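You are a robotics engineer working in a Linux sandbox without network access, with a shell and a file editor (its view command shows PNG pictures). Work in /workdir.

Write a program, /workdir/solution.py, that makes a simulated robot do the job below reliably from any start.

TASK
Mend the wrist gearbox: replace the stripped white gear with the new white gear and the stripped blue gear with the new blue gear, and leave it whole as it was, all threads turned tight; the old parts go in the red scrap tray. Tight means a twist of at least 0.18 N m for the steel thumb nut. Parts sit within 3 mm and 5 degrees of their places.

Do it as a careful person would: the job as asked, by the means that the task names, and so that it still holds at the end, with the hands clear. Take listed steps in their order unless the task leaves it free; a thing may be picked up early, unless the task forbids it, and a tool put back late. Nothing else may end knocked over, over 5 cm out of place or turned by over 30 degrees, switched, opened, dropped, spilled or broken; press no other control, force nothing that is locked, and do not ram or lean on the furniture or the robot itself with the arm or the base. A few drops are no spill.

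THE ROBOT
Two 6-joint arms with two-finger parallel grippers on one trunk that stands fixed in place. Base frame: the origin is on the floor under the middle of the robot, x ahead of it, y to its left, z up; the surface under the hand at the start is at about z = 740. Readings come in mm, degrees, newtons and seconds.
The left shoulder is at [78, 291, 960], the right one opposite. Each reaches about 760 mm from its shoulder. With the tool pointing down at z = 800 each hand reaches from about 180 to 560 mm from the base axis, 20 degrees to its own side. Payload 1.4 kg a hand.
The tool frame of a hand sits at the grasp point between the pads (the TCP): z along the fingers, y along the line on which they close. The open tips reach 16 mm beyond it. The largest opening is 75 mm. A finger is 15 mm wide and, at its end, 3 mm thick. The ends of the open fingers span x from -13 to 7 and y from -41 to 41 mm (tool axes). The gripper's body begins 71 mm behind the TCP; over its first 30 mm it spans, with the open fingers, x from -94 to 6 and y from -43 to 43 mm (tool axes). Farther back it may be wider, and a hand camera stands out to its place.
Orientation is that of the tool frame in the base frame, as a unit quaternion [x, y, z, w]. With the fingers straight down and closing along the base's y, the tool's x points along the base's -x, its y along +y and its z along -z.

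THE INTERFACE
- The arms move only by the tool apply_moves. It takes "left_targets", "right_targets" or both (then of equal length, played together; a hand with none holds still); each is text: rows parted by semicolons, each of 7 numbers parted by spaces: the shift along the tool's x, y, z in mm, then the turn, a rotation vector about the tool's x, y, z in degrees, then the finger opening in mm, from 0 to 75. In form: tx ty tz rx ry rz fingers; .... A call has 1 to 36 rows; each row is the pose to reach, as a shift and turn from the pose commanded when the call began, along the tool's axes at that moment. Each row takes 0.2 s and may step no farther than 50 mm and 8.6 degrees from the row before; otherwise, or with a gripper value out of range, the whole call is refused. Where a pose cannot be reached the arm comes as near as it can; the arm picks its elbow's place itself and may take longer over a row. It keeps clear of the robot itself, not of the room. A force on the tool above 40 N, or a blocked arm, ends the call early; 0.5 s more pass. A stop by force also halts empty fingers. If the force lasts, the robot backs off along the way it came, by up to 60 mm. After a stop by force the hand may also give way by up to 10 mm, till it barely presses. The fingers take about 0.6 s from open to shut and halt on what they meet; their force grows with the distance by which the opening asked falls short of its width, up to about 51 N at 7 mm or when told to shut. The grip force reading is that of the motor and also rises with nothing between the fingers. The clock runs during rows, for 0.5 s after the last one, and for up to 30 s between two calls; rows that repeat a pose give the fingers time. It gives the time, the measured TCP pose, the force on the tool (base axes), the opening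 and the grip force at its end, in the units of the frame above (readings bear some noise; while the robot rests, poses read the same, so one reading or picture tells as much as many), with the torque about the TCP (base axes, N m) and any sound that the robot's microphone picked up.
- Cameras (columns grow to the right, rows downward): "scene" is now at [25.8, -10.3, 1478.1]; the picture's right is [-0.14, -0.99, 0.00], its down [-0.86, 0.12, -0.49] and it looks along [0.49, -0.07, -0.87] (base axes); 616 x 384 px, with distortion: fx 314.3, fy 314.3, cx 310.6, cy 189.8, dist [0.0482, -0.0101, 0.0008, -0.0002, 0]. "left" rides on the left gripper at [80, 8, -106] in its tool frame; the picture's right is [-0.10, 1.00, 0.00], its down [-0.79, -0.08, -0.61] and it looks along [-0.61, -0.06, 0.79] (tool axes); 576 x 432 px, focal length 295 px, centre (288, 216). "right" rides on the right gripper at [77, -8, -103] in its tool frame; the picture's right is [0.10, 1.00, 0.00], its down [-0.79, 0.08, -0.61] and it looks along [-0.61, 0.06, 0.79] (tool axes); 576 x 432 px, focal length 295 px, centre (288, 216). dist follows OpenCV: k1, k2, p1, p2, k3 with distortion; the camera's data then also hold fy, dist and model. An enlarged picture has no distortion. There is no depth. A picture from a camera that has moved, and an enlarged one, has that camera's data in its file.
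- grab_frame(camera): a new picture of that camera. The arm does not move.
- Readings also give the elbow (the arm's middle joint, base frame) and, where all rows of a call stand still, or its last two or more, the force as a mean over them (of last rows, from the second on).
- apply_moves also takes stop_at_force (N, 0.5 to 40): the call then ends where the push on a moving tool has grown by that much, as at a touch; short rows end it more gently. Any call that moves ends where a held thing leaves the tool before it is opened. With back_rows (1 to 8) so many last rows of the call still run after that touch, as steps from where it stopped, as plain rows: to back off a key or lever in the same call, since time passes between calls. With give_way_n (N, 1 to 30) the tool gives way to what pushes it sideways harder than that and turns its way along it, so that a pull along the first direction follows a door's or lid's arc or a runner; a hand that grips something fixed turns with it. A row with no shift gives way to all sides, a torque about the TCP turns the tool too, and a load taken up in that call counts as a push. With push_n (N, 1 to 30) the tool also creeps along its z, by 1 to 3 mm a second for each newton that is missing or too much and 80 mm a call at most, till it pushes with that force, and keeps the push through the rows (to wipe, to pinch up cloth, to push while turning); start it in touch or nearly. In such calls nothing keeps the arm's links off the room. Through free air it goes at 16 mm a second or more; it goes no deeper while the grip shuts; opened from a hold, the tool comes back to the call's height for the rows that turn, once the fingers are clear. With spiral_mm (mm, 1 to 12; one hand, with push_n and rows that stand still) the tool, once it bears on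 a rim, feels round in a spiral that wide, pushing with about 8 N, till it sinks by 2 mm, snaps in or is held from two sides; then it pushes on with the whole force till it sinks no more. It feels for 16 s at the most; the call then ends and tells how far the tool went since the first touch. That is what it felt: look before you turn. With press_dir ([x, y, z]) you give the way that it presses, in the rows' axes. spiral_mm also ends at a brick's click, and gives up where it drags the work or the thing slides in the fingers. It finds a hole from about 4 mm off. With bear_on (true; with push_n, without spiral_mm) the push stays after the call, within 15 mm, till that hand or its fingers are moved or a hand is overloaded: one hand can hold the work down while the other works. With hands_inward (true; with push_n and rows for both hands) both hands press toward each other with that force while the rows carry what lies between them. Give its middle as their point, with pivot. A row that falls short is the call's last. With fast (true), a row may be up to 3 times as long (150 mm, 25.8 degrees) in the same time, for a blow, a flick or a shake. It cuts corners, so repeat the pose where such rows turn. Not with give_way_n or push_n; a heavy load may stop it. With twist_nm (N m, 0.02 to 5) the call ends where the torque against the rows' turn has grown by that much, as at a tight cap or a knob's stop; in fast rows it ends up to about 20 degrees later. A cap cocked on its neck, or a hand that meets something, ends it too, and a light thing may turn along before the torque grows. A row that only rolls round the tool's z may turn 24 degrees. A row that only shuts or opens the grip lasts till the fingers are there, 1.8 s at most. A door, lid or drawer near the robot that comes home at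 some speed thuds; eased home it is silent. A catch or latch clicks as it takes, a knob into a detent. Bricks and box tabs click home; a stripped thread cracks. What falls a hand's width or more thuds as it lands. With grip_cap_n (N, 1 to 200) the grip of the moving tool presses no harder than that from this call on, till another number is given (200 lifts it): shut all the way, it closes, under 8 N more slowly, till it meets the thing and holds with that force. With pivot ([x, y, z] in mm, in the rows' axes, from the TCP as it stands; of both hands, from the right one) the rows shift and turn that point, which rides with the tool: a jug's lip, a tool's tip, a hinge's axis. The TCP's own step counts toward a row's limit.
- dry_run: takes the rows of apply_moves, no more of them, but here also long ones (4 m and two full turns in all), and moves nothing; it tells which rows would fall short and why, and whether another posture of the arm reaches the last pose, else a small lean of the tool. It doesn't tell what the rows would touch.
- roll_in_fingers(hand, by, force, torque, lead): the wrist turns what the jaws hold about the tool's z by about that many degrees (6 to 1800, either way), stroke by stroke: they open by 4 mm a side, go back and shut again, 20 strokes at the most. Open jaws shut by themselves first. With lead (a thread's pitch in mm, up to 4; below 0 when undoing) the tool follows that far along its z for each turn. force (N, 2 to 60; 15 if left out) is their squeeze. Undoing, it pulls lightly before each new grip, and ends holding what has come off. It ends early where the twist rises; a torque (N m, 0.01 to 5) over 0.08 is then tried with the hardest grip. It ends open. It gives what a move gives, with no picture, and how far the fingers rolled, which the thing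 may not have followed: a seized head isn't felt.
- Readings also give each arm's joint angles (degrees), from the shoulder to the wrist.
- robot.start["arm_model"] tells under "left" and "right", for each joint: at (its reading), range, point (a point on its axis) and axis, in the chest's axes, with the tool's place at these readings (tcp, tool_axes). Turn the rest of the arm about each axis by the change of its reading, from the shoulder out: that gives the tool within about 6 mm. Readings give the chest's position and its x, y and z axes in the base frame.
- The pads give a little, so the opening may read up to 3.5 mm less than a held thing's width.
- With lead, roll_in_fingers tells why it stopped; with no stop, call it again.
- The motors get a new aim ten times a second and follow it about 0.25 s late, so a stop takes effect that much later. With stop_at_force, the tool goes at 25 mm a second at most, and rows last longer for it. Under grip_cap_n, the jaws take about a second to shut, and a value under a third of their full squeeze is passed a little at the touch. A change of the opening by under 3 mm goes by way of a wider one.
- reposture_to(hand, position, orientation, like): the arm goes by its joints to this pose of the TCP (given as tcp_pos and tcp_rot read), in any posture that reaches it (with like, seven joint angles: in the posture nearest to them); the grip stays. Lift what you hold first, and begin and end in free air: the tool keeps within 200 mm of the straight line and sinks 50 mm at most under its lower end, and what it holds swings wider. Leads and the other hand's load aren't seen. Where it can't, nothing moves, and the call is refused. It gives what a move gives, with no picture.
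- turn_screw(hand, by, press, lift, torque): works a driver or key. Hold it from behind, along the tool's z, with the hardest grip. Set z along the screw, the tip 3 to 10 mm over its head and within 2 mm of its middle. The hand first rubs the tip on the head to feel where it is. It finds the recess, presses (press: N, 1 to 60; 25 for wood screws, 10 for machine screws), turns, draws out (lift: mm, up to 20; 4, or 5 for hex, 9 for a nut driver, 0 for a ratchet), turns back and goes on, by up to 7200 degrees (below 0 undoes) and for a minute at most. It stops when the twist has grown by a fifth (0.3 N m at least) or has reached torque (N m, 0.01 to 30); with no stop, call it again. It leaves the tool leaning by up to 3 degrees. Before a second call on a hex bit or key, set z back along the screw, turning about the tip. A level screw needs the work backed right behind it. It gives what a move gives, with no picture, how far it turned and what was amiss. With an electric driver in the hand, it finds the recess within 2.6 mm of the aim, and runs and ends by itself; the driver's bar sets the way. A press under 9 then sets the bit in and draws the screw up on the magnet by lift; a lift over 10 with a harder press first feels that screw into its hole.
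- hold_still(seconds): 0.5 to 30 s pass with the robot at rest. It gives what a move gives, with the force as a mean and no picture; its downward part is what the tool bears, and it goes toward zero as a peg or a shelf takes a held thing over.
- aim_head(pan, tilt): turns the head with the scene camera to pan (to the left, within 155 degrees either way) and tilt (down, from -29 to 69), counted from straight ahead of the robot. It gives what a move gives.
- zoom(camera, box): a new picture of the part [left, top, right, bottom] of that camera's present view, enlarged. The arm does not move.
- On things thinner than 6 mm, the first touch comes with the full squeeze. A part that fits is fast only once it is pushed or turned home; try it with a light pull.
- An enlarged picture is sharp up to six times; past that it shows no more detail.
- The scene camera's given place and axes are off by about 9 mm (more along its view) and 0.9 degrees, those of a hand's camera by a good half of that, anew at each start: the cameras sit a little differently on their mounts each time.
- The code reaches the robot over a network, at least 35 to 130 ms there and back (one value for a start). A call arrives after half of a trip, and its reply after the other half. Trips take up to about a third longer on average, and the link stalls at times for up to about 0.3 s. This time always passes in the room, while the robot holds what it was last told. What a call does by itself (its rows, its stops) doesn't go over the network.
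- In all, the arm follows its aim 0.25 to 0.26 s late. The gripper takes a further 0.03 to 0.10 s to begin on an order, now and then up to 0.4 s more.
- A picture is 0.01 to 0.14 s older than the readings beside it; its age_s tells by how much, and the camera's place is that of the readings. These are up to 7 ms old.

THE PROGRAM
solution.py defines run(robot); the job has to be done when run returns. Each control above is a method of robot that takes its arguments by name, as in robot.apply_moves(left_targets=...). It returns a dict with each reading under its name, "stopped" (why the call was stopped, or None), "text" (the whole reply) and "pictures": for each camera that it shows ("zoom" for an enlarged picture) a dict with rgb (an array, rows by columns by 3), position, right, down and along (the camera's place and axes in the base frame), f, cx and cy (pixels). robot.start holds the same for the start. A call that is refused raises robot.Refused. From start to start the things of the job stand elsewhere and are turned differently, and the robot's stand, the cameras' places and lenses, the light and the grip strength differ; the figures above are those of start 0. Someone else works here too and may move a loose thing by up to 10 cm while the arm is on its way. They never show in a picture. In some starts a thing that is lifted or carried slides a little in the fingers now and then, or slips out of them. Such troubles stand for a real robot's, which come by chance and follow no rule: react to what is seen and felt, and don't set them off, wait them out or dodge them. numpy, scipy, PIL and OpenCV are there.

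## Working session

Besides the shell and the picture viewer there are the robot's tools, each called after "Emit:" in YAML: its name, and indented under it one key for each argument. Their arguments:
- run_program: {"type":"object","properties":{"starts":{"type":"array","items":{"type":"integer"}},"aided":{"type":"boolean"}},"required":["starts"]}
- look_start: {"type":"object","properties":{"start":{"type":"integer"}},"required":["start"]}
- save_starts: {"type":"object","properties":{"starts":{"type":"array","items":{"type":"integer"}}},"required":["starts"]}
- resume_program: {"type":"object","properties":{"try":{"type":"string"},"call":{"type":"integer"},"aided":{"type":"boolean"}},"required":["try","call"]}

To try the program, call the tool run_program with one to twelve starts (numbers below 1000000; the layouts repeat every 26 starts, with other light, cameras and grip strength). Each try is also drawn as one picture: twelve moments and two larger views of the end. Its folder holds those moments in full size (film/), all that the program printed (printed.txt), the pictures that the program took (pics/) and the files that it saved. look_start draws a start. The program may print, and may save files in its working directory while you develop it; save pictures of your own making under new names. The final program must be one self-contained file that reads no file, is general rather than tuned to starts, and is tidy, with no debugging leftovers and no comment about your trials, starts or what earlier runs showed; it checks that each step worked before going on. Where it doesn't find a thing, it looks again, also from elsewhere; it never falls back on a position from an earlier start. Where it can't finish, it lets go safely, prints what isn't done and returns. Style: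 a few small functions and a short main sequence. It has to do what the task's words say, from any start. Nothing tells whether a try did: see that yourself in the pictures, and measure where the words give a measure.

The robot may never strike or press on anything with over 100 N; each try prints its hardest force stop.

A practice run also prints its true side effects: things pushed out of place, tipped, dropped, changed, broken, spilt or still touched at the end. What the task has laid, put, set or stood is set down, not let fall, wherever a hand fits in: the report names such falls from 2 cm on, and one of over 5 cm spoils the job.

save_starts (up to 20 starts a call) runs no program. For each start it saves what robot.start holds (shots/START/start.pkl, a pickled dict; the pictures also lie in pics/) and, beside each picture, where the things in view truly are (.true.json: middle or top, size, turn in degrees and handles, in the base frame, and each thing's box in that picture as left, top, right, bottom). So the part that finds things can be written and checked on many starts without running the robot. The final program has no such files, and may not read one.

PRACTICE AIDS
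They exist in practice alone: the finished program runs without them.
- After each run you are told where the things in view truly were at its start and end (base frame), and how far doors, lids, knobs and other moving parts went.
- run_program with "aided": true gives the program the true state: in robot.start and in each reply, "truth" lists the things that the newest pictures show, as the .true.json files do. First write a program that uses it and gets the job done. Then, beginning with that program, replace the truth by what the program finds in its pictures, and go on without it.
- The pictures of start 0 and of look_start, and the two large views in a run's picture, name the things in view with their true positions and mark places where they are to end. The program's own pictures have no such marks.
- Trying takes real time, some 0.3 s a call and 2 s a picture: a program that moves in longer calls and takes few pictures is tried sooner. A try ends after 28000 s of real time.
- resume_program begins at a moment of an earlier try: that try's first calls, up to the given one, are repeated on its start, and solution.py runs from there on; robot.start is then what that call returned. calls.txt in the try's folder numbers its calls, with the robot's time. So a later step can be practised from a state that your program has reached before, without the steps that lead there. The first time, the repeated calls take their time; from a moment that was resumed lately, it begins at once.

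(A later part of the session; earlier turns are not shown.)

```bash
cd /workdir; sed -n 1,420p dev/mend.py
```

```text
"""Mend the wrist gearbox: swap its two stripped gears and close it up again.

Lengths are in mm and angles in degrees. A pose is a 4x4 matrix, in the base frame
unless said otherwise. Things are located by fitting their outlines to the edges in
a picture. Each look at the gearbox also corrects the arm's idea of its own pose.
"""
from copy import deepcopy
from itertools import islice, product
from operator import itemgetter

import cv2
import numpy as np
from numpy.linalg import inv, norm
from scipy.spatial.transform import Rotation
from scipy.stats import qmc

TABLE = 740.0           # height of the work surface
TRAVEL = TABLE + 150    # finger ends clear everything on it at this height
THREAD = 6              # turns (and mm) from a nut's first bite to its seat
TIGHT = 0.38            # N m read on a nut, to be sure of 0.18 beyond the joints' friction
FIRM = 0.45             # N m read on a nut, at which it is turned no farther
UP = np.array([0.0, 0.0, 1.0])
first, second = itemgetter(0), itemgetter(1)


class Mishap(Exception):
    """A step did not work out; it may be tried again."""


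class Stuck(Exception):
    """The job cannot be finished."""


# ------------------------------------------------------------------ geometry

def unit(v):
    return v / norm(v, axis=-1, keepdims=True)


def pose(shift=(0, 0, 0), turn=(0, 0, 0)):
    T = np.eye(4)
    T[:3, :3] = Rotation.from_rotvec(turn, degrees=True).as_matrix()
    T[:3, 3] = shift
    return T


def frame(origin, axes):
    return pose(origin, Rotation.from_matrix(np.transpose(axes)).as_rotvec(degrees=True))


def twist(T):
    return np.r_[T[:3, 3], Rotation.from_matrix(T[:3, :3]).as_rotvec(degrees=True)]


def apply(T, points):
    return np.asarray(points, float) @ T[:3, :3].T + T[:3, 3]


def nudge(T, shift, turn=(0, 0, 0)):
    """T shifted, and turned about its own origin, along the base's axes."""
    return pose(T[:3, 3] + shift, turn) @ pose(-T[:3, 3]) @ T


def gap(A, B):
    """The shift and turn that nudge B onto A."""
    return np.r_[A[:3, 3] - B[:3, 3], twist(A @ inv(B))[3:]]


def spin(angle):
    return pose(turn=angle * UP)


def heading(v):
    return np.degrees(np.arctan2(v[1], v[0]))


def lean(T):
    """The angle between a frame's z and the vertical."""
    return np.degrees(np.arccos(min(1, abs(T[2, 2]))))


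def tipped(T):
    """The angle by which a part's axis is off the upright; 180 on its head."""
    return np.degrees(np.arccos(np.clip(T[2, 2], -1, 1)))


def tilt_of(tool):
    return np.degrees(np.arctan2(-tool[2, 0], -tool[2, 2]))


def wrap(angle):
    return (angle + 180) % 360 - 180


def aim(point, yaw, tilt):
    """The tool with its finger ends at point, leaning by tilt toward the heading yaw."""
    return pose(point, yaw * UP) @ pose(turn=(0, 180 - tilt, 0)) @ pose(-16 * UP)


# ------------------------------------------------------------------ shapes
# An outline is an array of rows: a point on an edge, then that edge's direction.

def line(a, b, step=2.0):
    a, b = np.array(a, float), np.array(b, float)
    n = max(2, int(norm(b - a) / step))
    return np.c_[a + (np.arange(n)[:, None] + 0.5) / n * (b - a), np.tile(unit(b - a), (n, 1))]


def ring(radius, z, y=0):
    a = np.linspace(0, 2 * np.pi, max(12, int(4 * radius)), endpoint=False)
    cos, sin = np.cos(a), np.sin(a)
    return np.c_[radius * cos, radius * sin + y, 0 * a + z, -sin, cos, 0 * a]


def rectangle(x, y, z, corner=0):
    return np.vstack([line((s * x, corner - y, z), (s * x, y - corner, z), 3) for s in (-1, 1)]
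                     + [line((corner - x, s * y, z), (x - corner, s * y, z)) for s in (-1, 1)])


def moved(T, outline):
    return np.c_[apply(T, outline[:, :3]), outline[:, 3:] @ T[:3, :3].T]


def teeth():
    """The outline of a 30-tooth wheel, 8 mm thick."""
    flank = np.array([[21.6, 1.02, 0, 1, -0.08, 0], [23.2, 0.65, 0, 0.92, -0.39, 0]])
    tooth = np.vstack([flank, flank * [1, -1, 1, 1, -1, 1], [23.9, 0, 0, 0, 1, 0], [20.6, 2.16, 0, -0.1, 1, 0]])
    return np.vstack([moved(pose(z * UP, angle * UP), tooth) for z in (0, 7.9) for angle in range(0, 360, 12)])


class Rod:
    """An upright cylinder."""

    def __init__(self, radius, low, high, y=0):
        self.radius, self.low, self.high, self.axis = radius, low, high, np.array([0, y, 0.0])

    def outline(self, eye):
        toward = (eye - self.axis) * [1, 1, 0]
        cos = min(1, self.radius / norm(toward))
        along, across = unit(toward) * cos, np.cross(UP, unit(toward)) * np.sqrt(1 - cos ** 2)
        feet = [self.axis + self.radius * (along + s * across) for s in (-1, 1)]
        return np.vstack([ring(self.radius, z, self.axis[1]) for z in (self.low, self.high)]
                         + [line(p + self.low * UP, p + self.high * UP) for p in feet])

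    def hides(self, points, rays):
        span = (np.array([self.low + 0.25, self.high - 0.25]) - points[:, 2:]) / rays[:, 2:]
        enter, leave = np.sort(span).clip(0, 1).T
        start, way = (points - self.axis)[:, :2], rays[:, :2]
        t = np.clip(-(start * way).sum(1) / (way ** 2).sum(1), enter, leave)
        return (leave > enter) & (norm(start + t[:, None] * way, axis=1) < self.radius - 0.25)

    def distance(self, points):
        out = norm((points - self.axis)[:, :2], axis=1) - self.radius
        return np.hypot(out.clip(0), (points[:, 2] - self.high).clip(0))


class Block:
    """A box between two corners."""

    def __init__(self, low, high):
        self.low, self.high = np.array(low, float), np.array(high, float)

    def hides(self, points, rays):
        a, b = (self.low + 0.25 - points) / rays, (self.high - 0.25 - points) / rays
        return np.minimum(a, b).max(1).clip(0) < np.maximum(a, b).min(1).clip(max=1)

    def distance(self, points):
        return norm(points - points.clip(self.low, self.high), axis=1)


class Thing:
    """A shape with its origin in the middle of its underside, and its pose, if known.

    rods and marks make up its outline, bulk is the rest of its body, top is the flat
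    outline by which it is spotted from afar, and tint is its log colour over the table's.
    """

    def __init__(self, name, top, rods=(), bulk=(), marks=(), tint=(0, 0, 0)):
        self.name, self.top, self.tint = name, top, np.array(tint)
        self.rods, self.solids, self.marks = list(rods), [*rods, *bulk], list(marks)
        radii = norm(top[:, :2], axis=1)
        self.round, self.size, self.height = np.ptp(radii) < 1, radii.max(), top[0, 2]
        self.pose = None

    def outline(self, eye):
        return np.vstack([rod.outline(eye) for rod in self.rods] + self.marks)

    def hull(self, place):
        return apply(place, self.outline(np.array([500.0, 0, 500]))[:, :3])

    def hides(self, points, eye, place):
        points, eye = apply(inv(place), points), apply(inv(place), eye)
        return np.any([solid.hides(points, eye - points + 1e-6) for solid in self.solids], axis=0)

    def distance(self, points):
        points = apply(inv(self.pose), points)
        return np.min([solid.distance(points) for solid in self.solids], axis=0)


class Part(Thing):
    """A loose part of the gearbox.

    seat is its (y, z) there and entry the height of the pin that it goes onto. neck is
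    the height from which up it is gripped, with its width there; rim is the same for its
    widest place, by which it is taken when it has fallen over. Tipped by flank, it stays on its side.
    """

    def __init__(self, name, seat, entry, neck, rim, flank, **shape):
        super().__init__(name, **shape)
        self.seat, self.entry, self.neck, self.rim, self.flank = pose((0, *seat)), entry, neck, rim, flank
        self.where, self.width, self.lost_at = 'gearbox', neck[1], None

    @property
    def opening(self):
        return self.width + 13

    def doubt(self, shift, turn):
        """The spreads of its pose. Round its own axis, a round part is known to a tooth's pitch."""
        return [shift, shift, shift, turn, turn, 3.6 if self.round else min(turn, 2)]

    def lose(self):
        self.where, self.pose, self.lost_at = 'loose', None, self.pose[:3, 3]

    def attitudes(self):
        """Turns that cover the ways in which it can come to lie."""
        if not self.round:
            return [spin(yaw) for yaw in range(-90, 90, 3)]
        return [spin(137.5 * k) @ pose(turn=(0, np.degrees(np.arccos(1 - k / 200)), 0)) for k in range(401)]

    def grasp(self, yaw, tilt):
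        """The tool's pose on it. The flatter the fingers lie, the farther in and up they go."""
        top = max([self.height] + [rod.high for rod in self.rods])
        height = np.interp(tilt, (45, 62), (self.neck[0] + 5.5 * np.sin(np.radians(tilt)), top - 2))
        return aim(apply(spin(yaw), (np.interp(tilt, (25, 55), (0, 3.5)), 0, height)), yaw, tilt)


def gear(name, seat, hub_radius, hub_low, grip_z, tint=(0, 0, 0)):
    high = 79 - seat[1]
    flank = 175 - heading((24 - hub_radius, high - 8))
    return Part(name, seat, 88.5, (grip_z, 2 * hub_radius - 1), (4, 46.5), flank, top=ring(23, 8), tint=tint,
                rods=[Rod(hub_radius, hub_low, high)], bulk=[Rod(22.5, 0, 7.9), Rod(10.5, 8, hub_low)],
                marks=[teeth(), ring(3.15, high), ring(3.15, 0)])


def thumb_nut(name, y):
    return Part(name, (y, 88), 100, (4, 25), (10, 25), 100, top=ring(13, 15), rods=[Rod(13, 5, 15), Rod(7.3, 0, 5)],
                marks=[moved(spin(angle), ring(3.2, z)) for angle in (0, 15) for z in (0, 15)])


def bearing_bar():
    top = rectangle(14.9, 101.9, 8)
    holes = [ring(3.5, 8, y) for y in (-88, -31.5, 0, 31.5, 88)]
    return Part('bearing bar', (0, 80), 100, (0.5, 30), (4, 30), 0, top=top,
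                bulk=[Block((-14.9, -101.9, 0), (14.9, 101.9, 8))],
                marks=[top, rectangle(14.9, 101.9, 0), *holes])


def casing():
    label = [(-30.4, 9.2, 6), (-30.4, -72.2, 6), (-30.4, -72.2, 26.3), (-30.4, 9.2, 26.3)]
    rods, marks = [], [line(label[i - 1], label[i], 2.5) for i in range(4)]
    for s in (-1, 1):
        rods += [Rod(6.95, 40, 80, 88 * s), Rod(2.95, 80, 98.3, 88 * s)]
        marks += [ring(1.9, 99.9, 88 * s), ring(4.55, 8.5, 114 * s),
                  line((-10, 123.7 * s, 5.5), (10, 123.7 * s, 5.5))]
    for y, collar in ((-31.5, 58.8), (0, 49.8), (31.5, 40.9)):
        rods += [Rod(5.5, 40, collar, y), Rod(3, collar, 85.3, y)]
        marks += [ring(1.4, 88.5, y)]
    bulk = [Block((-30, -102, 0), (30, 102, 39.5)), Block((-12, -124, 0), (12, 124, 5.5)),
            Block((30, 48, 0), (83, 78, 36)), Rod(10.5, 40, 49, 63)]
    return Thing('gearbox', rectangle(14.9, 101.9, 88), rods, bulk, marks, tint=(-0.9, -0.85, -0.75))


def scrap_tray():
    rim = rectangle(54.5, 74.5, 27.5, corner=12)
    walls = [Block((x - 1, -73, 0), (x + 1, 73, 27.5)) for x in (-52, 52)]
    walls += [Block((-53, y - 1, 0), (53, y + 1, 27.5)) for y in (-72, 72)]
    return Thing('red scrap tray', rim, bulk=[Block((-52, -72, 0), (52, 72, 4)), *walls],
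                 marks=[rim, rectangle(53.5, 73.5, 3, corner=12)], tint=(0, -0.7, -0.65))


# ------------------------------------------------------------------ fitting outlines

class View:
    """A picture with the pose of its camera. Pixels under the given hulls are not used."""

    def __init__(self, picture, camera, hulls=()):
        self.image = cv2.GaussianBlur(picture['rgb'].astype(np.float32), (0, 0), 0.8)
        self.camera, self.eye, self.f = camera, camera[:3, 3], picture['f']
        self.centre = np.array([picture['cx'], picture['cy']]) - 0.5
        self.size = np.array(self.image.shape[1::-1])
        self.clear = np.zeros(self.image.shape[:2], np.uint8)
        self.clear[3:-3, 3:-3] = 1
        self.mask(hulls)

    def mask(self, hulls):
        for hull in hulls:
            cv2.fillConvexPoly(self.clear, cv2.convexHull(self.project(hull).astype(np.int32)), 0)

    def project(self, points):
        p = apply(inv(self.camera), points)
        return p[..., :2] / p[..., 2:].clip(1) * self.f + self.centre

    def sample(self, uv):
        return cv2.remap(self.image, uv.astype(np.float32), None, cv2.INTER_LINEAR,
                         borderMode=cv2.BORDER_REPLICATE)

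    def shows(self, uv):
        uv = uv.clip(0, self.size - 1).astype(int)
        return self.clear[uv[..., 1], uv[..., 0]] > 0

    def slid(self, T, point, uv):
        """The pose T swung round the eye till its point is at the pixel uv."""
        ray = self.camera[:3, :3] @ np.r_[(uv - self.centre) / self.f, 1]
        turn = np.degrees(np.cross(unit(apply(T, point) - self.eye), unit(ray)))
        return pose(self.eye, turn) @ pose(-self.eye) @ T

    def trace(self, outline, everywhere=False):
        """Which rows of an outline are in the clear (or anywhere in the picture), their pixels and normals."""
        uv = self.project(outline[:, :3])
        along = unit(self.project(outline[:, :3] + 0.05 * outline[:, 3:]) - uv + 1e-12)
        seen = ((uv > 0) & (uv < self.size - 1)).all(1) if everywhere else self.shows(uv)
        seen &= abs((unit(outline[:, :3] - self.eye) * outline[:, 3:]).sum(1)) < 0.95       # not end on
        return seen, uv[seen], along[seen, ::-1] * [1, -1]

    def crossings(self, uv, normals, reach):
        """Offsets and strengths (0 to 1) of the picture's edges along each normal."""
        steps = np.arange(-reach - 2, reach + 3)
        across = uv[:, None] + steps[:, None] * normals[:, None]
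        profile = np.mean([self.sample(across + k * normals[:, None, ::-1] * [1, -1]) for k in range(-2, 3)], 0)
        slope = norm(profile[:, 2:] - profile[:, :-2], axis=2)
        a, b, c = slope[:, :-2], slope[:, 1:-1], slope[:, 2:]
        peak = (b > a) & (b >= c)
        contrast = (b / (profile[:, 2:-2].mean(2) + 25)) ** 2
        return (steps[2:-2] + peak * 0.5 * (a - c) / np.minimum(a - 2 * b + c, -1e-9),
                peak * contrast / (contrast + 0.06 ** 2))


def edge_maps(image, clear, shrink):
    """How much more edge than usual each pixel has, for twelve directions."""
    smooth = cv2.GaussianBlur(np.log(image + 25), (0, 0), 0.4 * shrink)
    gx, gy = cv2.Sobel(smooth, -1, 1, 0) / 4, cv2.Sobel(smooth, -1, 0, 1) / 4
    xx, xy, yy = (gx * gx).sum(2), (gx * gy).sum(2), (gy * gy).sum(2)
    maps = []
    for angle in np.arange(12) * np.pi / 6:
        aligned = ((xx - yy) * np.cos(angle) + 2 * xy * np.sin(angle)).clip(0) / (xx + yy + 1e-9)
        edge = (aligned ** 4 * (xx + yy) / (xx + yy + 0.06 ** 2) * clear).astype(np.float32)
        edge = cv2.resize(edge, None, fx=1 / shrink, fy=1 / shrink, interpolation=cv2.INTER_AREA)
        maps.append(cv2.GaussianBlur(edge, (0, 0), 0.8) - 0.7 * cv2.blur(edge, (13, 13)))
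    return np.array(maps)


def direction_bins(normals):
    return np.round(np.arctan2(normals[:, 1], normals[:, 0]) / np.pi * 12).astype(int) % 12


def agreement(normals, values):
    """The mean of values over an outline's points; low unless its edges along and across both have their share."""
    main = np.linalg.eigh(normals.T @ normals)[1][:, 1]
    along = (normals @ main) ** 2
    weights = np.array([along / (along.sum() + 3), (1 - along) / (len(along) - along.sum() + 3)], np.float32)
    return np.sqrt(np.tensordot(weights, values, 1).clip(0).prod(0))


def best_matches(view, trials, middle, reach, least=-1):
    """Slide outlines, each at a trial pose, over the picture by up to reach pixels: the six best poses."""
    shrink = 2 if reach < 70 else 3
    r = int(reach / shrink)
    maps = np.pad(edge_maps(view.image, view.clear, shrink), ((0, 0), (r, r + 1), (r, r + 1)))
    windows = np.lib.stride_tricks.sliding_window_view(maps, (2 * r + 1, 2 * r + 1), (1, 2))
    pixel, ranked = view.project(middle), []
    for outline, T in trials:
        centre = outline[:, :3].mean(0)
        T = view.slid(T, centre, pixel)
        uv, normals = view.trace(moved(T, outline), everywhere=True)[1:]
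        u, v = np.round((uv + 0.5) / shrink - 0.5).astype(int).T
        match = agreement(normals, windows[direction_bins(normals), v, u])
        shift = (np.array(np.unravel_index(match.argmax(), match.shape))[::-1] - r) * shrink
        ranked.append((match.max(), view.slid(T, centre, pixel + shift)))
    return [T for score, T in sorted(ranked, key=first, reverse=True)[:6] if score > least]


def refine(views, outline, T, guess, doubt, slack):
    """Pull an outline onto the edges within slack pixels: pose, score (0 to 1), covariance."""
    for tolerance in np.geomspace(slack, 0.7, 2 + int(2 * np.log(slack))):
        matches = []
        for view in views:
            width = max(0.7, tolerance * (view.f / views[0].f) ** 0.5)
            seen, uv, normals = view.trace(moved(T, outline))
            if seen.any():
                matches.append((view, width, outline[seen, :3], uv, normals,
                                *view.crossings(uv, normals, int(2.5 * width) + 2)))
        for _ in range(3):
            hessian, hits = inv(doubt), []
            pull = -hessian @ twist(inv(guess) @ T)
            for view, width, points, uv, normals, offsets, strengths in matches:
                misses = offsets - ((view.project(apply(T, points)) - uv) * normals).sum(1)[:, None]
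                weights = strengths * np.exp(-0.5 * (misses / width) ** 2)
                miss, hit = misses[np.arange(len(uv)), weights.argmax(1)], weights.max(1)
                in_camera = inv(view.camera) @ T
                p = apply(in_camera, points)
                slope = np.c_[normals, -(normals * p[:, :2]).sum(1) / p[:, 2]] * view.f / p[:, 2:]
                slope = slope @ in_camera[:3, :3]
                J = np.c_[slope, np.radians(np.cross(points, slope))]
                weighted = J.T * hit / (2 * width) ** 2
                hessian, pull = hessian + weighted @ J, pull + weighted @ miss
                hits.append(agreement(normals, hit))
            step = np.linalg.solve(hessian, pull)
            T = T @ pose(step[:3], step[3:])
    return T, np.mean(hits or [0]), inv(hessian)


def fit(views, outline, guess, doubt):
    """Fit an outline whose pose is guess, with the covariance doubt in its own frame."""
    doubt = np.diag(np.square(doubt)) if np.ndim(doubt) == 1 else doubt
    middle, best = outline[:, :3].mean(0), (guess, -1, doubt)
    shifts = [views[0].project(apply(guess @ pose(x[:3], x[3:]), middle)) for x in np.linalg.cholesky(doubt).T]
    spread = norm(shifts - views[0].project(apply(guess, middle)))
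    for share in (1, 0.5, 0.25):
        samples = (qmc.Halton(6, seed=0).random(64) - 0.5) * 3.4 * share @ np.linalg.cholesky(doubt).T
        starts = best_matches(views[0], [(outline, best[0] @ pose(x[:3], x[3:])) for x in samples],
```

```bash
cd /workdir; sed -n 420,860p dev/mend.py
```

```text
        starts = best_matches(views[0], [(outline, best[0] @ pose(x[:3], x[3:])) for x in samples],
                              apply(best[0], middle), min(150, 8 + 2.2 * share * spread))
        T = max((refine(views[:1], outline, T, guess, doubt, 3) for T in starts), key=second)[0]
        best = max(best, refine(views, outline, T, guess, doubt, 1.5), key=second)
        if not 0.25 < best[1] < 0.62:
            break
    return best


# ------------------------------------------------------------------ cameras

class Camera:
    """The head's camera, or that of a hand."""

    def __init__(self, robot, name, hand=None):
        self.robot, self.name, self.hand = robot, name, hand
        self.picture = robot.start['pictures'][name]

    def pose(self):
        if self.hand:
            return self.hand.camera_pose()
        return frame(self.picture['position'], [self.picture[axis] for axis in ('right', 'down', 'along')])

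    def view(self, picture):
        return View(picture, self.pose(), self.hand.finger_hulls() if self.hand else ())

    def wide(self):
        if self.hand:
            self.hand.settle()
        self.picture = self.robot.grab_frame(camera=self.name)['pictures'][self.name]
        return self.view(self.picture)

    def zoom(self, point, half_width):
        """A picture that reaches half_width mm to the left and right of point."""
        if self.hand:
            self.hand.settle()
        wide = View(self.picture, self.pose())
        depth = max(50, apply(inv(wide.camera), point)[2])
        half = np.clip(half_width / depth * wide.f / wide.size[0], 0.08, 0.49) * wide.size
        centre = wide.project(point).clip(half, wide.size - half)
        box = [int(edge) for edge in np.r_[centre - half, centre + half]]
        return self.view(self.robot.zoom(camera=self.name, box=box)['pictures']['zoom'])


class Survey:
    """Views of the bench, laid out as a map seen from above."""
    CELL = 2
    GRID = np.dstack(np.meshgrid(np.arange(240, 860, CELL), np.arange(-620, 620, CELL)))

    def __init__(self, views):
        self.views = views

    def map(self, height):
        points = np.dstack([self.GRID, np.full(self.GRID.shape[:2], TABLE + height)])
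        image, known = np.zeros(points.shape, np.float32), np.zeros(points.shape[:2], np.uint8)
        for view in self.views:
            uv = view.project(points)
            fresh = view.shows(uv) & (known == 0)
            image[fresh], known[fresh] = view.sample(uv)[fresh], 1
        return image, cv2.erode(known, np.ones((5, 5)))

    def read(self, layer, points):
        u, v = np.moveaxis(((points[..., :2] - self.GRID[0, 0]) / self.CELL).astype(int), -1, 0)
        return layer[v.clip(0, layer.shape[0] - 1), u.clip(0, layer.shape[1] - 1)]

    def peaks(self, layer, apart):
        """The cells of a layer's peaks, the highest first."""
        while layer.max() > 0:
            cell = np.unravel_index(layer.argmax(), layer.shape)
            yield cell
            layer = layer * (norm(self.GRID - self.GRID[cell], axis=2) > apart)

    def slope(self, image):
        smooth = cv2.GaussianBlur(np.log(image + 25), (0, 0), 0.7)
        return np.hypot(norm(cv2.Sobel(smooth, -1, 1, 0), axis=2), norm(cv2.Sobel(smooth, -1, 0, 1), axis=2))

    def covered(self, things, margin):
        """The cells of the table that things hide, and those within a margin of them."""
        floor = np.dstack([self.GRID, np.full(self.GRID.shape[:2], TABLE)]).reshape(-1, 3)
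        hidden = np.any([thing.hides(floor, self.views[0].eye, thing.pose) for thing in things], axis=0)
        return cv2.dilate(hidden.reshape(self.GRID.shape[:2]).astype(np.uint8), np.ones((margin + 1,) * 2))

    def spots(self, thing):
        """The poses at which the map looks most like the top of a thing, best first."""
        image, known = self.map(thing.height)
        maps = np.pad(edge_maps(image, known, 1), ((0, 0), (60, 60), (60, 60)))
        windows = np.lib.stride_tricks.sliding_window_view(maps, known.shape, (1, 2))
        tint = np.log(image + 25) - np.log(cv2.medianBlur(image.astype(np.uint8), 151) + 25.0)
        like = np.exp(-(norm(tint - thing.tint, axis=2) / (0.3 + 0.4 * norm(thing.tint))) ** 2)
        yaws, scores = range(-90, -89 if thing.round else 90, 3), []
        for yaw in yaws:
            top = moved(spin(yaw), thing.top)
            cells = np.round(top[:, :2] / self.CELL).astype(int) + 60
            bins = direction_bins(top[:, 4:2:-1] * [1, -1])
            inside = cv2.fillConvexPoly(np.zeros((121, 121)), cv2.convexHull(cells.astype(np.int32)), 1)
            scores.append(sum(windows[b, v, u] for b, (u, v) in zip(bins, cells)) / len(top)
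                          * cv2.filter2D(like, -1, inside / inside.sum()))
        return [pose((*self.GRID[cell], TABLE), yaws[np.argmax([score[cell] for score in scores])] * UP)
                for cell in islice(self.peaks(np.max(scores, axis=0), 1.5 * thing.size), 6)]

    def room(self, things):
        """Each cell's distance from what is neither bare table nor one of things; below 0 inside it."""
        image, known = self.map(0)
        bare = (self.slope(image) < 0.45) & known | self.covered(things, 16)
        _, labels, stats, _ = cv2.connectedComponentsWithStats(cv2.erode(bare, np.ones((13, 13))))
        table = cv2.dilate((labels == 1 + stats[1:, cv2.CC_STAT_AREA].argmax()).astype(np.uint8), np.ones((13, 13)))
        table = cv2.morphologyEx(table, cv2.MORPH_CLOSE, np.ones((7, 7)))
        outside, inside = (cv2.distanceTransform(mask, cv2.DIST_L2, 5) for mask in (table, 1 - table))
        return (outside - inside) * self.CELL

    def news(self, earlier, things, size):
        """Points in line with what has turned up since an earlier survey, but for things; the plainest first."""
        (image, known), (before, known_before) = self.map(0), earlier.map(0)
        change = cv2.GaussianBlur(np.log(image + 25) - np.log(before + 25), (0, 0), 1)
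        change = norm(change - np.median(change[known > 0], axis=0), axis=2) - 0.3 * self.slope(before)
        fresh = (change > 0.1) & known & known_before & ~self.covered(things, 4)
        edges = cv2.GaussianBlur(fresh * (self.slope(image) - 0.2).clip(0, 0.6), (0, 0), 0.6 * size / self.CELL)
        return [np.r_[self.GRID[cell], TABLE] for cell in islice(self.peaks(edges - 0.01, 2 * size), 8)]


# ------------------------------------------------------------------ arms

# One finger, shut, in the tool frame: corners of its pad, then of its back.
FINGER = np.array([[5.7, 0, 16], [-5.2, 0.05, 16.1], [-19.6, 0.15, -0.1], [-45, 2, -29], [-70, 0, -62],
                   [5.9, 3.05, 15], [6, 7.67, -11], [6.2, 16.6, -32.7], [6, 34, -62]])
# The gripper's body, and the camera on its stalk.
BODY = np.array([[x, y, z] for x in (-94, -44, 6) for y in (-45, 0, 45) for z in (-71, -130)]
                + [[x, 0, -106] for x in (25, 45, 65)]
                + [[88 + x, y, -112 + z] for x, z in ((-14, 0), (0, 14), (14, 0)) for y in (-18, 18)], float)


def fingers(opening, rows):
    """Points or outline rows of a shut finger, as those of both fingers at an opening."""
    rows = rows + np.eye(rows.shape[1])[1] * opening / 2
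    return rows, rows * np.resize([1, -1, 1], rows.shape[1])


def berth(tool):
    """How far the gripper's body keeps from things. Leaning backward, it hangs low where no camera sees."""
    return 4 if tilt_of(tool) > 0 else 25


def headroom(tool, opening):
    """How far the tool can sink before it meets the plane z = 0."""
    ends = apply(tool, np.vstack(fingers(opening, FINGER)))
    return min(apply(tool, BODY)[:, 2].min() - berth(tool), ends[:, 2].min())


class Chain:
    """An arm's kinematics."""
    JOINTS = [0, 1, 3, 4, 5, 6]

    def __init__(self, model, chest):
        self.rest, self.limits = np.array(model['at'])[self.JOINTS], np.array(model['range'])[self.JOINTS]
        self.points = np.array(model['point'])[self.JOINTS] + chest
        self.axes = unit(np.array(model['axis'])[self.JOINTS])
        self.tool = frame(np.add(model['tcp'], chest), model['tool_axes'])

    def forward(self, angles):
        """The tool's pose, and how it moves per degree of each joint."""
        T, axes, points = np.eye(4), [], []
        turns = Rotation.from_rotvec(self.axes * (angles - self.rest)[:, None], degrees=True).as_matrix()
        for axis, point, turn in zip(self.axes, self.points, turns):
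            axes.append(T[:3, :3] @ axis)
            points.append(apply(T, point))
            T[:3] = T[:3] @ np.block([[turn, (point - turn @ point)[:, None]], [np.eye(4)[3]]])
        T = T @ self.tool
        return T, np.c_[np.radians(np.cross(axes, T[:3, 3] - points)), axes].T

    def solve(self, target, angles, margin=0):
        """Joint angles for a pose, kept margin from their limits, and whether they reach it."""
        scale = np.array([1, 1, 1, 3.5, 3.5, 3.5])
        for _ in range(30):
            T, J = self.forward(angles)
            error, J = gap(target, T) * scale, J * scale[:, None]
            if norm(error) < 0.3:
                return angles, True
            angles = angles + np.linalg.solve(J.T @ J + (0.002 + 0.0005 * error @ error) * np.eye(6), J.T @ error)
            angles = angles.clip(self.limits[:, 0] + margin, self.limits[:, 1] - margin)
        return angles, False


class Hand:
    """One arm. Poses given to it and by it are true ones, not those that its motors read."""
    # The spread of what the readings miss: joint offsets, the frame's offset, the
    # camera's turn on its mount, sag under load, and the joints' play.
    ERRORS = np.array([0.7, 1, 1, 2, 2, 2.5, 15, 15, 8, 0.3, 0.3, 1, 0.4, 0.4, 0.4,
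                       0.5, 0.5, 0.5, 0.13, 0.05, 0.05, 0.1, 0.12, 0.15])

    def __init__(self, robot, name, side):
        self.robot, self.name, self.side, self.reply = robot, name, side, robot.start
        self.chain = Chain(robot.start['arm_model'][name], robot.start['chest position'])
        self.camera = Camera(robot, name, self)
        self.mount = frame((79.5, 7.6 * side, -105.3), [[-0.0965 * side, 0.9953, 0],
                           [-0.787, -0.0765 * side, -0.612], [-0.609, -0.059 * side, 0.791]])
        self.errors, self.doubt = np.zeros(len(self.ERRORS)), np.diag(self.ERRORS ** 2)
        self.command, self.in_step, self.opening = self.read_pose(), False, 75
        self.last_look, self.parked, self.still = self.angles(), False, True
        self.part, self.grasp = None, None      # what it holds, and its pose in that part's frame

    def get(self, reading):
        return np.array(self.reply[f'{self.name}_{reading}'])

    def angles(self):
        return self.get('joint angles')[Chain.JOINTS]

    def read_pose(self):
        return pose(self.get('tcp_pos'), Rotation.from_quat(self.get('tcp_rot')).as_rotvec(degrees=True))

    def effect(self, angles):
        """How far each of the errors moves the tool."""
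        T, J = self.chain.forward(angles)
        rigid = np.eye(6)
        rigid[:3, 3:] = np.radians(np.cross(np.eye(3), T[:3, 3] - (450, 0, TABLE + 60))).T
        return np.hstack([J, rigid, np.zeros((6, 3)), J[:, 1:4] * -J[2, 1:4] / 5.2, J])

    def pose(self, errors=None):
        offset = self.effect(self.angles()) @ (self.errors if errors is None else errors)
        return nudge(self.read_pose(), offset[:3], offset[3:])

    def camera_pose(self, errors=None):
        errors = self.errors if errors is None else errors
        return self.pose(errors) @ self.mount @ pose(turn=errors[12:15])

    def finger_hulls(self):
        pieces = FINGER[[0, 1, 2, 5, 6]] + [0, 0, 1], FINGER[[2, 3, 4, 6, 7, 8]]
        pieces = [np.vstack([piece + [0, y, 0] for y in (-0.7, 1)]) for piece in pieces]
        hulls = [hull for piece in pieces for hull in fingers(self.get('opening'), piece)]
        return [apply(self.pose(), hull) for hull in hulls + [BODY[BODY[:, 0] < 10]]]

    def solve(self, target):
        """The command that brings the tool to a pose, and the joint angles near it."""
        command, angles = target, self.chain.rest
        for _ in range(2):
            angles, _ = self.chain.solve(command, angles)
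            offset = -self.effect(angles) @ self.errors
            command = nudge(target, offset[:3], offset[3:])
        return command, angles

    def strain(self, target):
        """How much too straight the elbow is at a pose to feel well; infinite if it is out of reach."""
        angles, reached = self.chain.solve(*self.solve(target), margin=5)
        return max(0, 55 - angles[2]) if reached and angles[2] > 22 else np.inf

    def reaches(self, target):
        return self.strain(target) < np.inf

    def easiest(self, options):
        """Of pairs of a cost and a pose, the best that the arm can work at and rise from."""
        best = np.inf, None
        for cost, tool in sorted(options, key=first):
            if cost < best[0] and self.reaches(nudge(tool, (TRAVEL - tool[2, 3]) * UP)):
                best = min(best, (cost + self.strain(tool), tool), key=first)
        return best

    def update(self, reply):
        """Take in new readings, and follow the held part."""
        self.reply, part = reply, self.part
        if part and self.get('opening') < part.width - 5:
            self.part = None
            part.lose()
            raise Mishap(f'the {part.name} slipped out of the fingers')
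        if part:
            part.pose = self.pose() @ inv(self.grasp)

    def settle(self):
        """Come to rest for a picture, which is a little older than the readings."""
        for _ in range(4):
            if not self.still:
                before = self.read_pose()
                self.update(self.robot.hold_still(seconds=0.5))
                self.still = norm(gap(self.read_pose(), before)) < 2

    def play(self, commands, openings, **options):
        """Run through commands. Returns whether one of the stops asked for has ended it."""
        rows = [' '.join(f'{value:.2f}' for value in (*twist(inv(self.command) @ command), opening))
                for command, opening in zip(commands, openings)]
        self.reply = self.robot.apply_moves(**{f'{self.name}_targets': ';'.join(rows)}, **options)
        self.command, self.opening, self.parked, self.still = commands[-1], openings[-1], False, False
        stopped = self.reply['stopped']
        if stopped or 'out of reach' in self.reply['text']:
            self.command, self.in_step = self.read_pose(), False
        self.update(self.reply)
        if stopped and not options:
            raise Mishap(f'the {self.name} arm was stopped: {stopped}')
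        return bool(stopped)

    def glide(self, command, opening=None, step=30, rest=0, **options):
        way = gap(command, self.command)
        n = int(np.ceil(max(1, norm(way[:3]) / step, norm(way[3:]) / 8)))
        n = min(n, 36 - rest)
        commands = [nudge(self.command, *np.split(way * min(1, k / n), 2)) for k in range(1, n + rest + 1)]
        return self.play(commands, [self.opening if opening is None else opening] * len(commands), **options)

    def move(self, target, **options):
        return self.glide(self.solve(target)[0], **options)

    def feel(self, target, beyond=0):
        """Go down to a pose, or a little beyond, till the tool touches; how high over it that is.

        The joints' friction can pass for a light touch, so an early one is tried again harder.
        """
        for force in (8, 12, 17):
            stopped = self.move(nudge(target, -beyond * UP), step=4, stop_at_force=force)
            height = gap(self.pose(), target)[2]
            if not stopped or height < 2:
                break
        return height

    def rise(self, height, **options):
        return self.glide(nudge(self.command, height * UP), **options)

    def grip(self, opening):
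        self.glide(self.command, opening)

    def turn(self, point, angle, **options):
        """Turn about the upright through a point."""
        pivot = apply(self.command @ inv(self.pose()), point)
        whole = [pose(pivot, a * UP) @ pose(-pivot) @ self.command
                 for a in np.linspace(0, angle, 2 + int(abs(angle) / 7))[1:]]
        return self.play(whole + whole[-1:], [self.opening] * (len(whole) + 1), **options)

    def resync(self):
        """After a stop it is not known exactly what is commanded; command the present pose afresh."""
        if not self.in_step:
            self.command, self.in_step, self.still = self.read_pose(), True, False
            self.update(self.robot.reposture_to(
                hand=self.name, position=self.get('tcp_pos').tolist(), orientation=self.get('tcp_rot').tolist(),
                like=self.get('joint angles').tolist()))

    def travel(self, target, opening=None):
        """Go up (and inward, at the end of the arm's reach), across, and down to a target."""
        for inward in (0, 25, 25):
            ends = apply(self.pose(), 16 * UP)
            if ends[2] < TRAVEL - 10:
                way = (TRAVEL - ends[2]) * UP + inward * unit((self.chain.points[0] - ends) * [1, 1, 0])
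                self.glide(nudge(self.command, way))
            self.resync()
        drop = max(0, TRAVEL - apply(target, 16 * UP)[2])
        over = nudge(target, drop * UP)
        if abs(self.solve(over)[1] - self.angles())[-1] > 130:      # the wrist may have to go the long way round
            halfway = nudge(self.pose(), *np.split(gap(over, self.pose()) / 2, 2))
            self.move(min(halfway, nudge(halfway, 0 * UP, 180 * UP), key=lambda T: abs(self.solve(T)[1][-1])), step=40)
        if drop > 10:
            self.move(over, opening=opening, step=40)
            self.resync()
        self.move(target, opening=opening, rest=1)

    def park(self):
        """Stand aside, out of the other arm's way and out of the head's view."""
        if not self.parked:
            self.travel(aim((240, 470 * self.side, TRAVEL + 45), 15 * self.side, 22))
            self.parked = True

    def find_mount(self):
        """Find where the camera sits, from the outline of the fingers."""
        outline = np.vstack([line(FINGER[a], FINGER[b], 1.5) for a, b in ((0, 1), (1, 2), (2, 3), (5, 6), (6, 7))]
                            + [line(FINGER[0] + [0, 0.2, 0], FINGER[0] + [0, 1, 0], 0.2)])
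        view = self.camera.zoom(self.pose()[:3, 3], 50)
        view.clear[3:-3, 3:-3] = 1
        tool, score, _ = fit([view], np.vstack(fingers(self.get('opening'), outline)), self.pose(),
                             [9, 9, 9, 0.4, 0.4, 0.4])
        if score < 0.6:
            raise Mishap(f'the {self.name} camera does not make out its fingers')
        self.mount = inv(tool) @ self.pose() @ self.mount

    def correct(self, views, outline, place):
        """Update the errors (a Kalman step) from views of an outline that is known to be at place."""
        keep = np.r_[np.ones(18), np.exp(-np.abs(self.angles() - self.last_look) / 0.3 - 0.3)]
        self.errors, self.last_look = self.errors * keep, self.angles()
        self.doubt = self.doubt * np.outer(keep, keep) + np.diag(self.ERRORS ** 2 * (1 - keep ** 2))
        H = np.transpose([twist(inv(place) @ views[0].camera @ inv(self.camera_pose(self.errors + 0.1 * e)) @ place)
                          for e in np.eye(len(self.errors))]) / 0.1
        expected = H @ self.doubt @ H.T + np.diag([0.2, 0.2, 0.2, 0.06, 0.06, 0.06]) ** 2
        seen, score, noise = fit(views, outline, place, 2 * expected)
        if score < 0.5:
            self.doubt = self.doubt + np.diag(0.3 * self.ERRORS) ** 2
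            raise Mishap(f'the {self.name} camera does not make out the gearbox')
        gain = self.doubt @ H.T @ inv(expected + 4 * noise)
        self.errors = self.errors + gain @ twist(inv(place) @ seen)
        self.doubt = self.doubt - gain @ H @ self.doubt


# ------------------------------------------------------------------ the bench

class Bench:
    """What is known of the things, and how to see and reach them."""

    def __init__(self, robot):
        self.robot, self.head = robot, Camera(robot, 'scene')
        self.hands = [Hand(robot, 'left', 1), Hand(robot, 'right', -1)]
        self.box, self.tray, self.bar = casing(), scrap_tray(), bearing_bar()
        self.nuts = [thumb_nut('left thumb nut', 88), thumb_nut('right thumb nut', -88)]
        self.brass = gear('brass gear', (-31.5, 59), 12, 8, 9.5)
        self.old_blue = gear('stripped blue gear', (0, 50), 6.6, 17, 18.5)
        self.old_white = gear('stripped white gear', (31.5, 41), 6.6, 17, 23)
        self.new_blue = gear('new blue gear', (0, 50), 6.6, 17, 18.5, tint=(-0.9, -0.45, 0.1))
        self.new_white = gear('new white gear', (31.5, 41), 6.6, 17, 23, tint=(0.23, 0.27, 0.33))
        self.new_blue.where = self.new_white.where = 'table'
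        self.parts = [*self.nuts, self.bar, self.brass, self.old_blue, self.old_white, self.new_white, self.new_blue]
        self.survey = self.room = None

    def known(self, but=None):
        return [thing for thing in (self.box, self.tray, *self.parts) if thing.pose is not None and thing is not but]

    def outline(self, thing, place, eye):
        """What an eye sees of a thing at place, in the thing's frame. The gearbox includes its parts."""
        shapes = [(thing, place)]
        if thing is self.box:
            shapes += [(part, place @ (part.seat if part.pose is None else inv(thing.pose) @ part.pose))
                       for part in self.parts if part.where == 'gearbox']
        rows = [moved(T, shape.outline(apply(inv(T), eye))) for shape, T in shapes]
        rows = np.vstack([edges if shape is thing or not shape.round else
                          edges[norm(edges[:, :2] - T[:2, 3], axis=1) < 20] for (shape, T), edges in zip(shapes, rows)])
        for shape, T in {**{other: other.pose for other in self.known()}, **dict(shapes)}.items():
            rows = rows[~shape.hides(rows[:, :3], eye, T)]
        return moved(inv(place), rows)

    def see(self, camera, thing, guess, doubt):
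        """A thing's pose from a close look near a guess, and how well it fits there."""
        view = camera.zoom(apply(guess, thing.height / 2 * UP), 1.3 * thing.size + 2.5 * doubt[0] + 15)
        outline = self.outline(thing, guess, view.eye)
        if view.trace(moved(guess, outline))[0].sum() < 25:
            return guess, 0
        return fit([view], outline, guess, doubt)[:2]

    def overlook(self, pan=0):
        """Survey the bench with the head, with the arms out of the way."""
        for hand in self.hands:
            hand.park()
        self.robot.aim_head(pan=pan, tilt=55)
        self.head.wide()
        return Survey([self.head.zoom(np.array([490, y, TABLE]), 400) for y in (-290, 270)])

    def vantages(self):
        """Cameras with a survey of the bench: the head's, then those of the hands."""
        for pan in (0, 15):
            yield self.head, self.overlook(pan)
        for hand in self.hands:
            for point, yaw in (((420, 330), -60), ((330, 150), 10)):
                hand.travel(aim((point[0], point[1] * hand.side, TRAVEL + 40), yaw * hand.side, 10))
```

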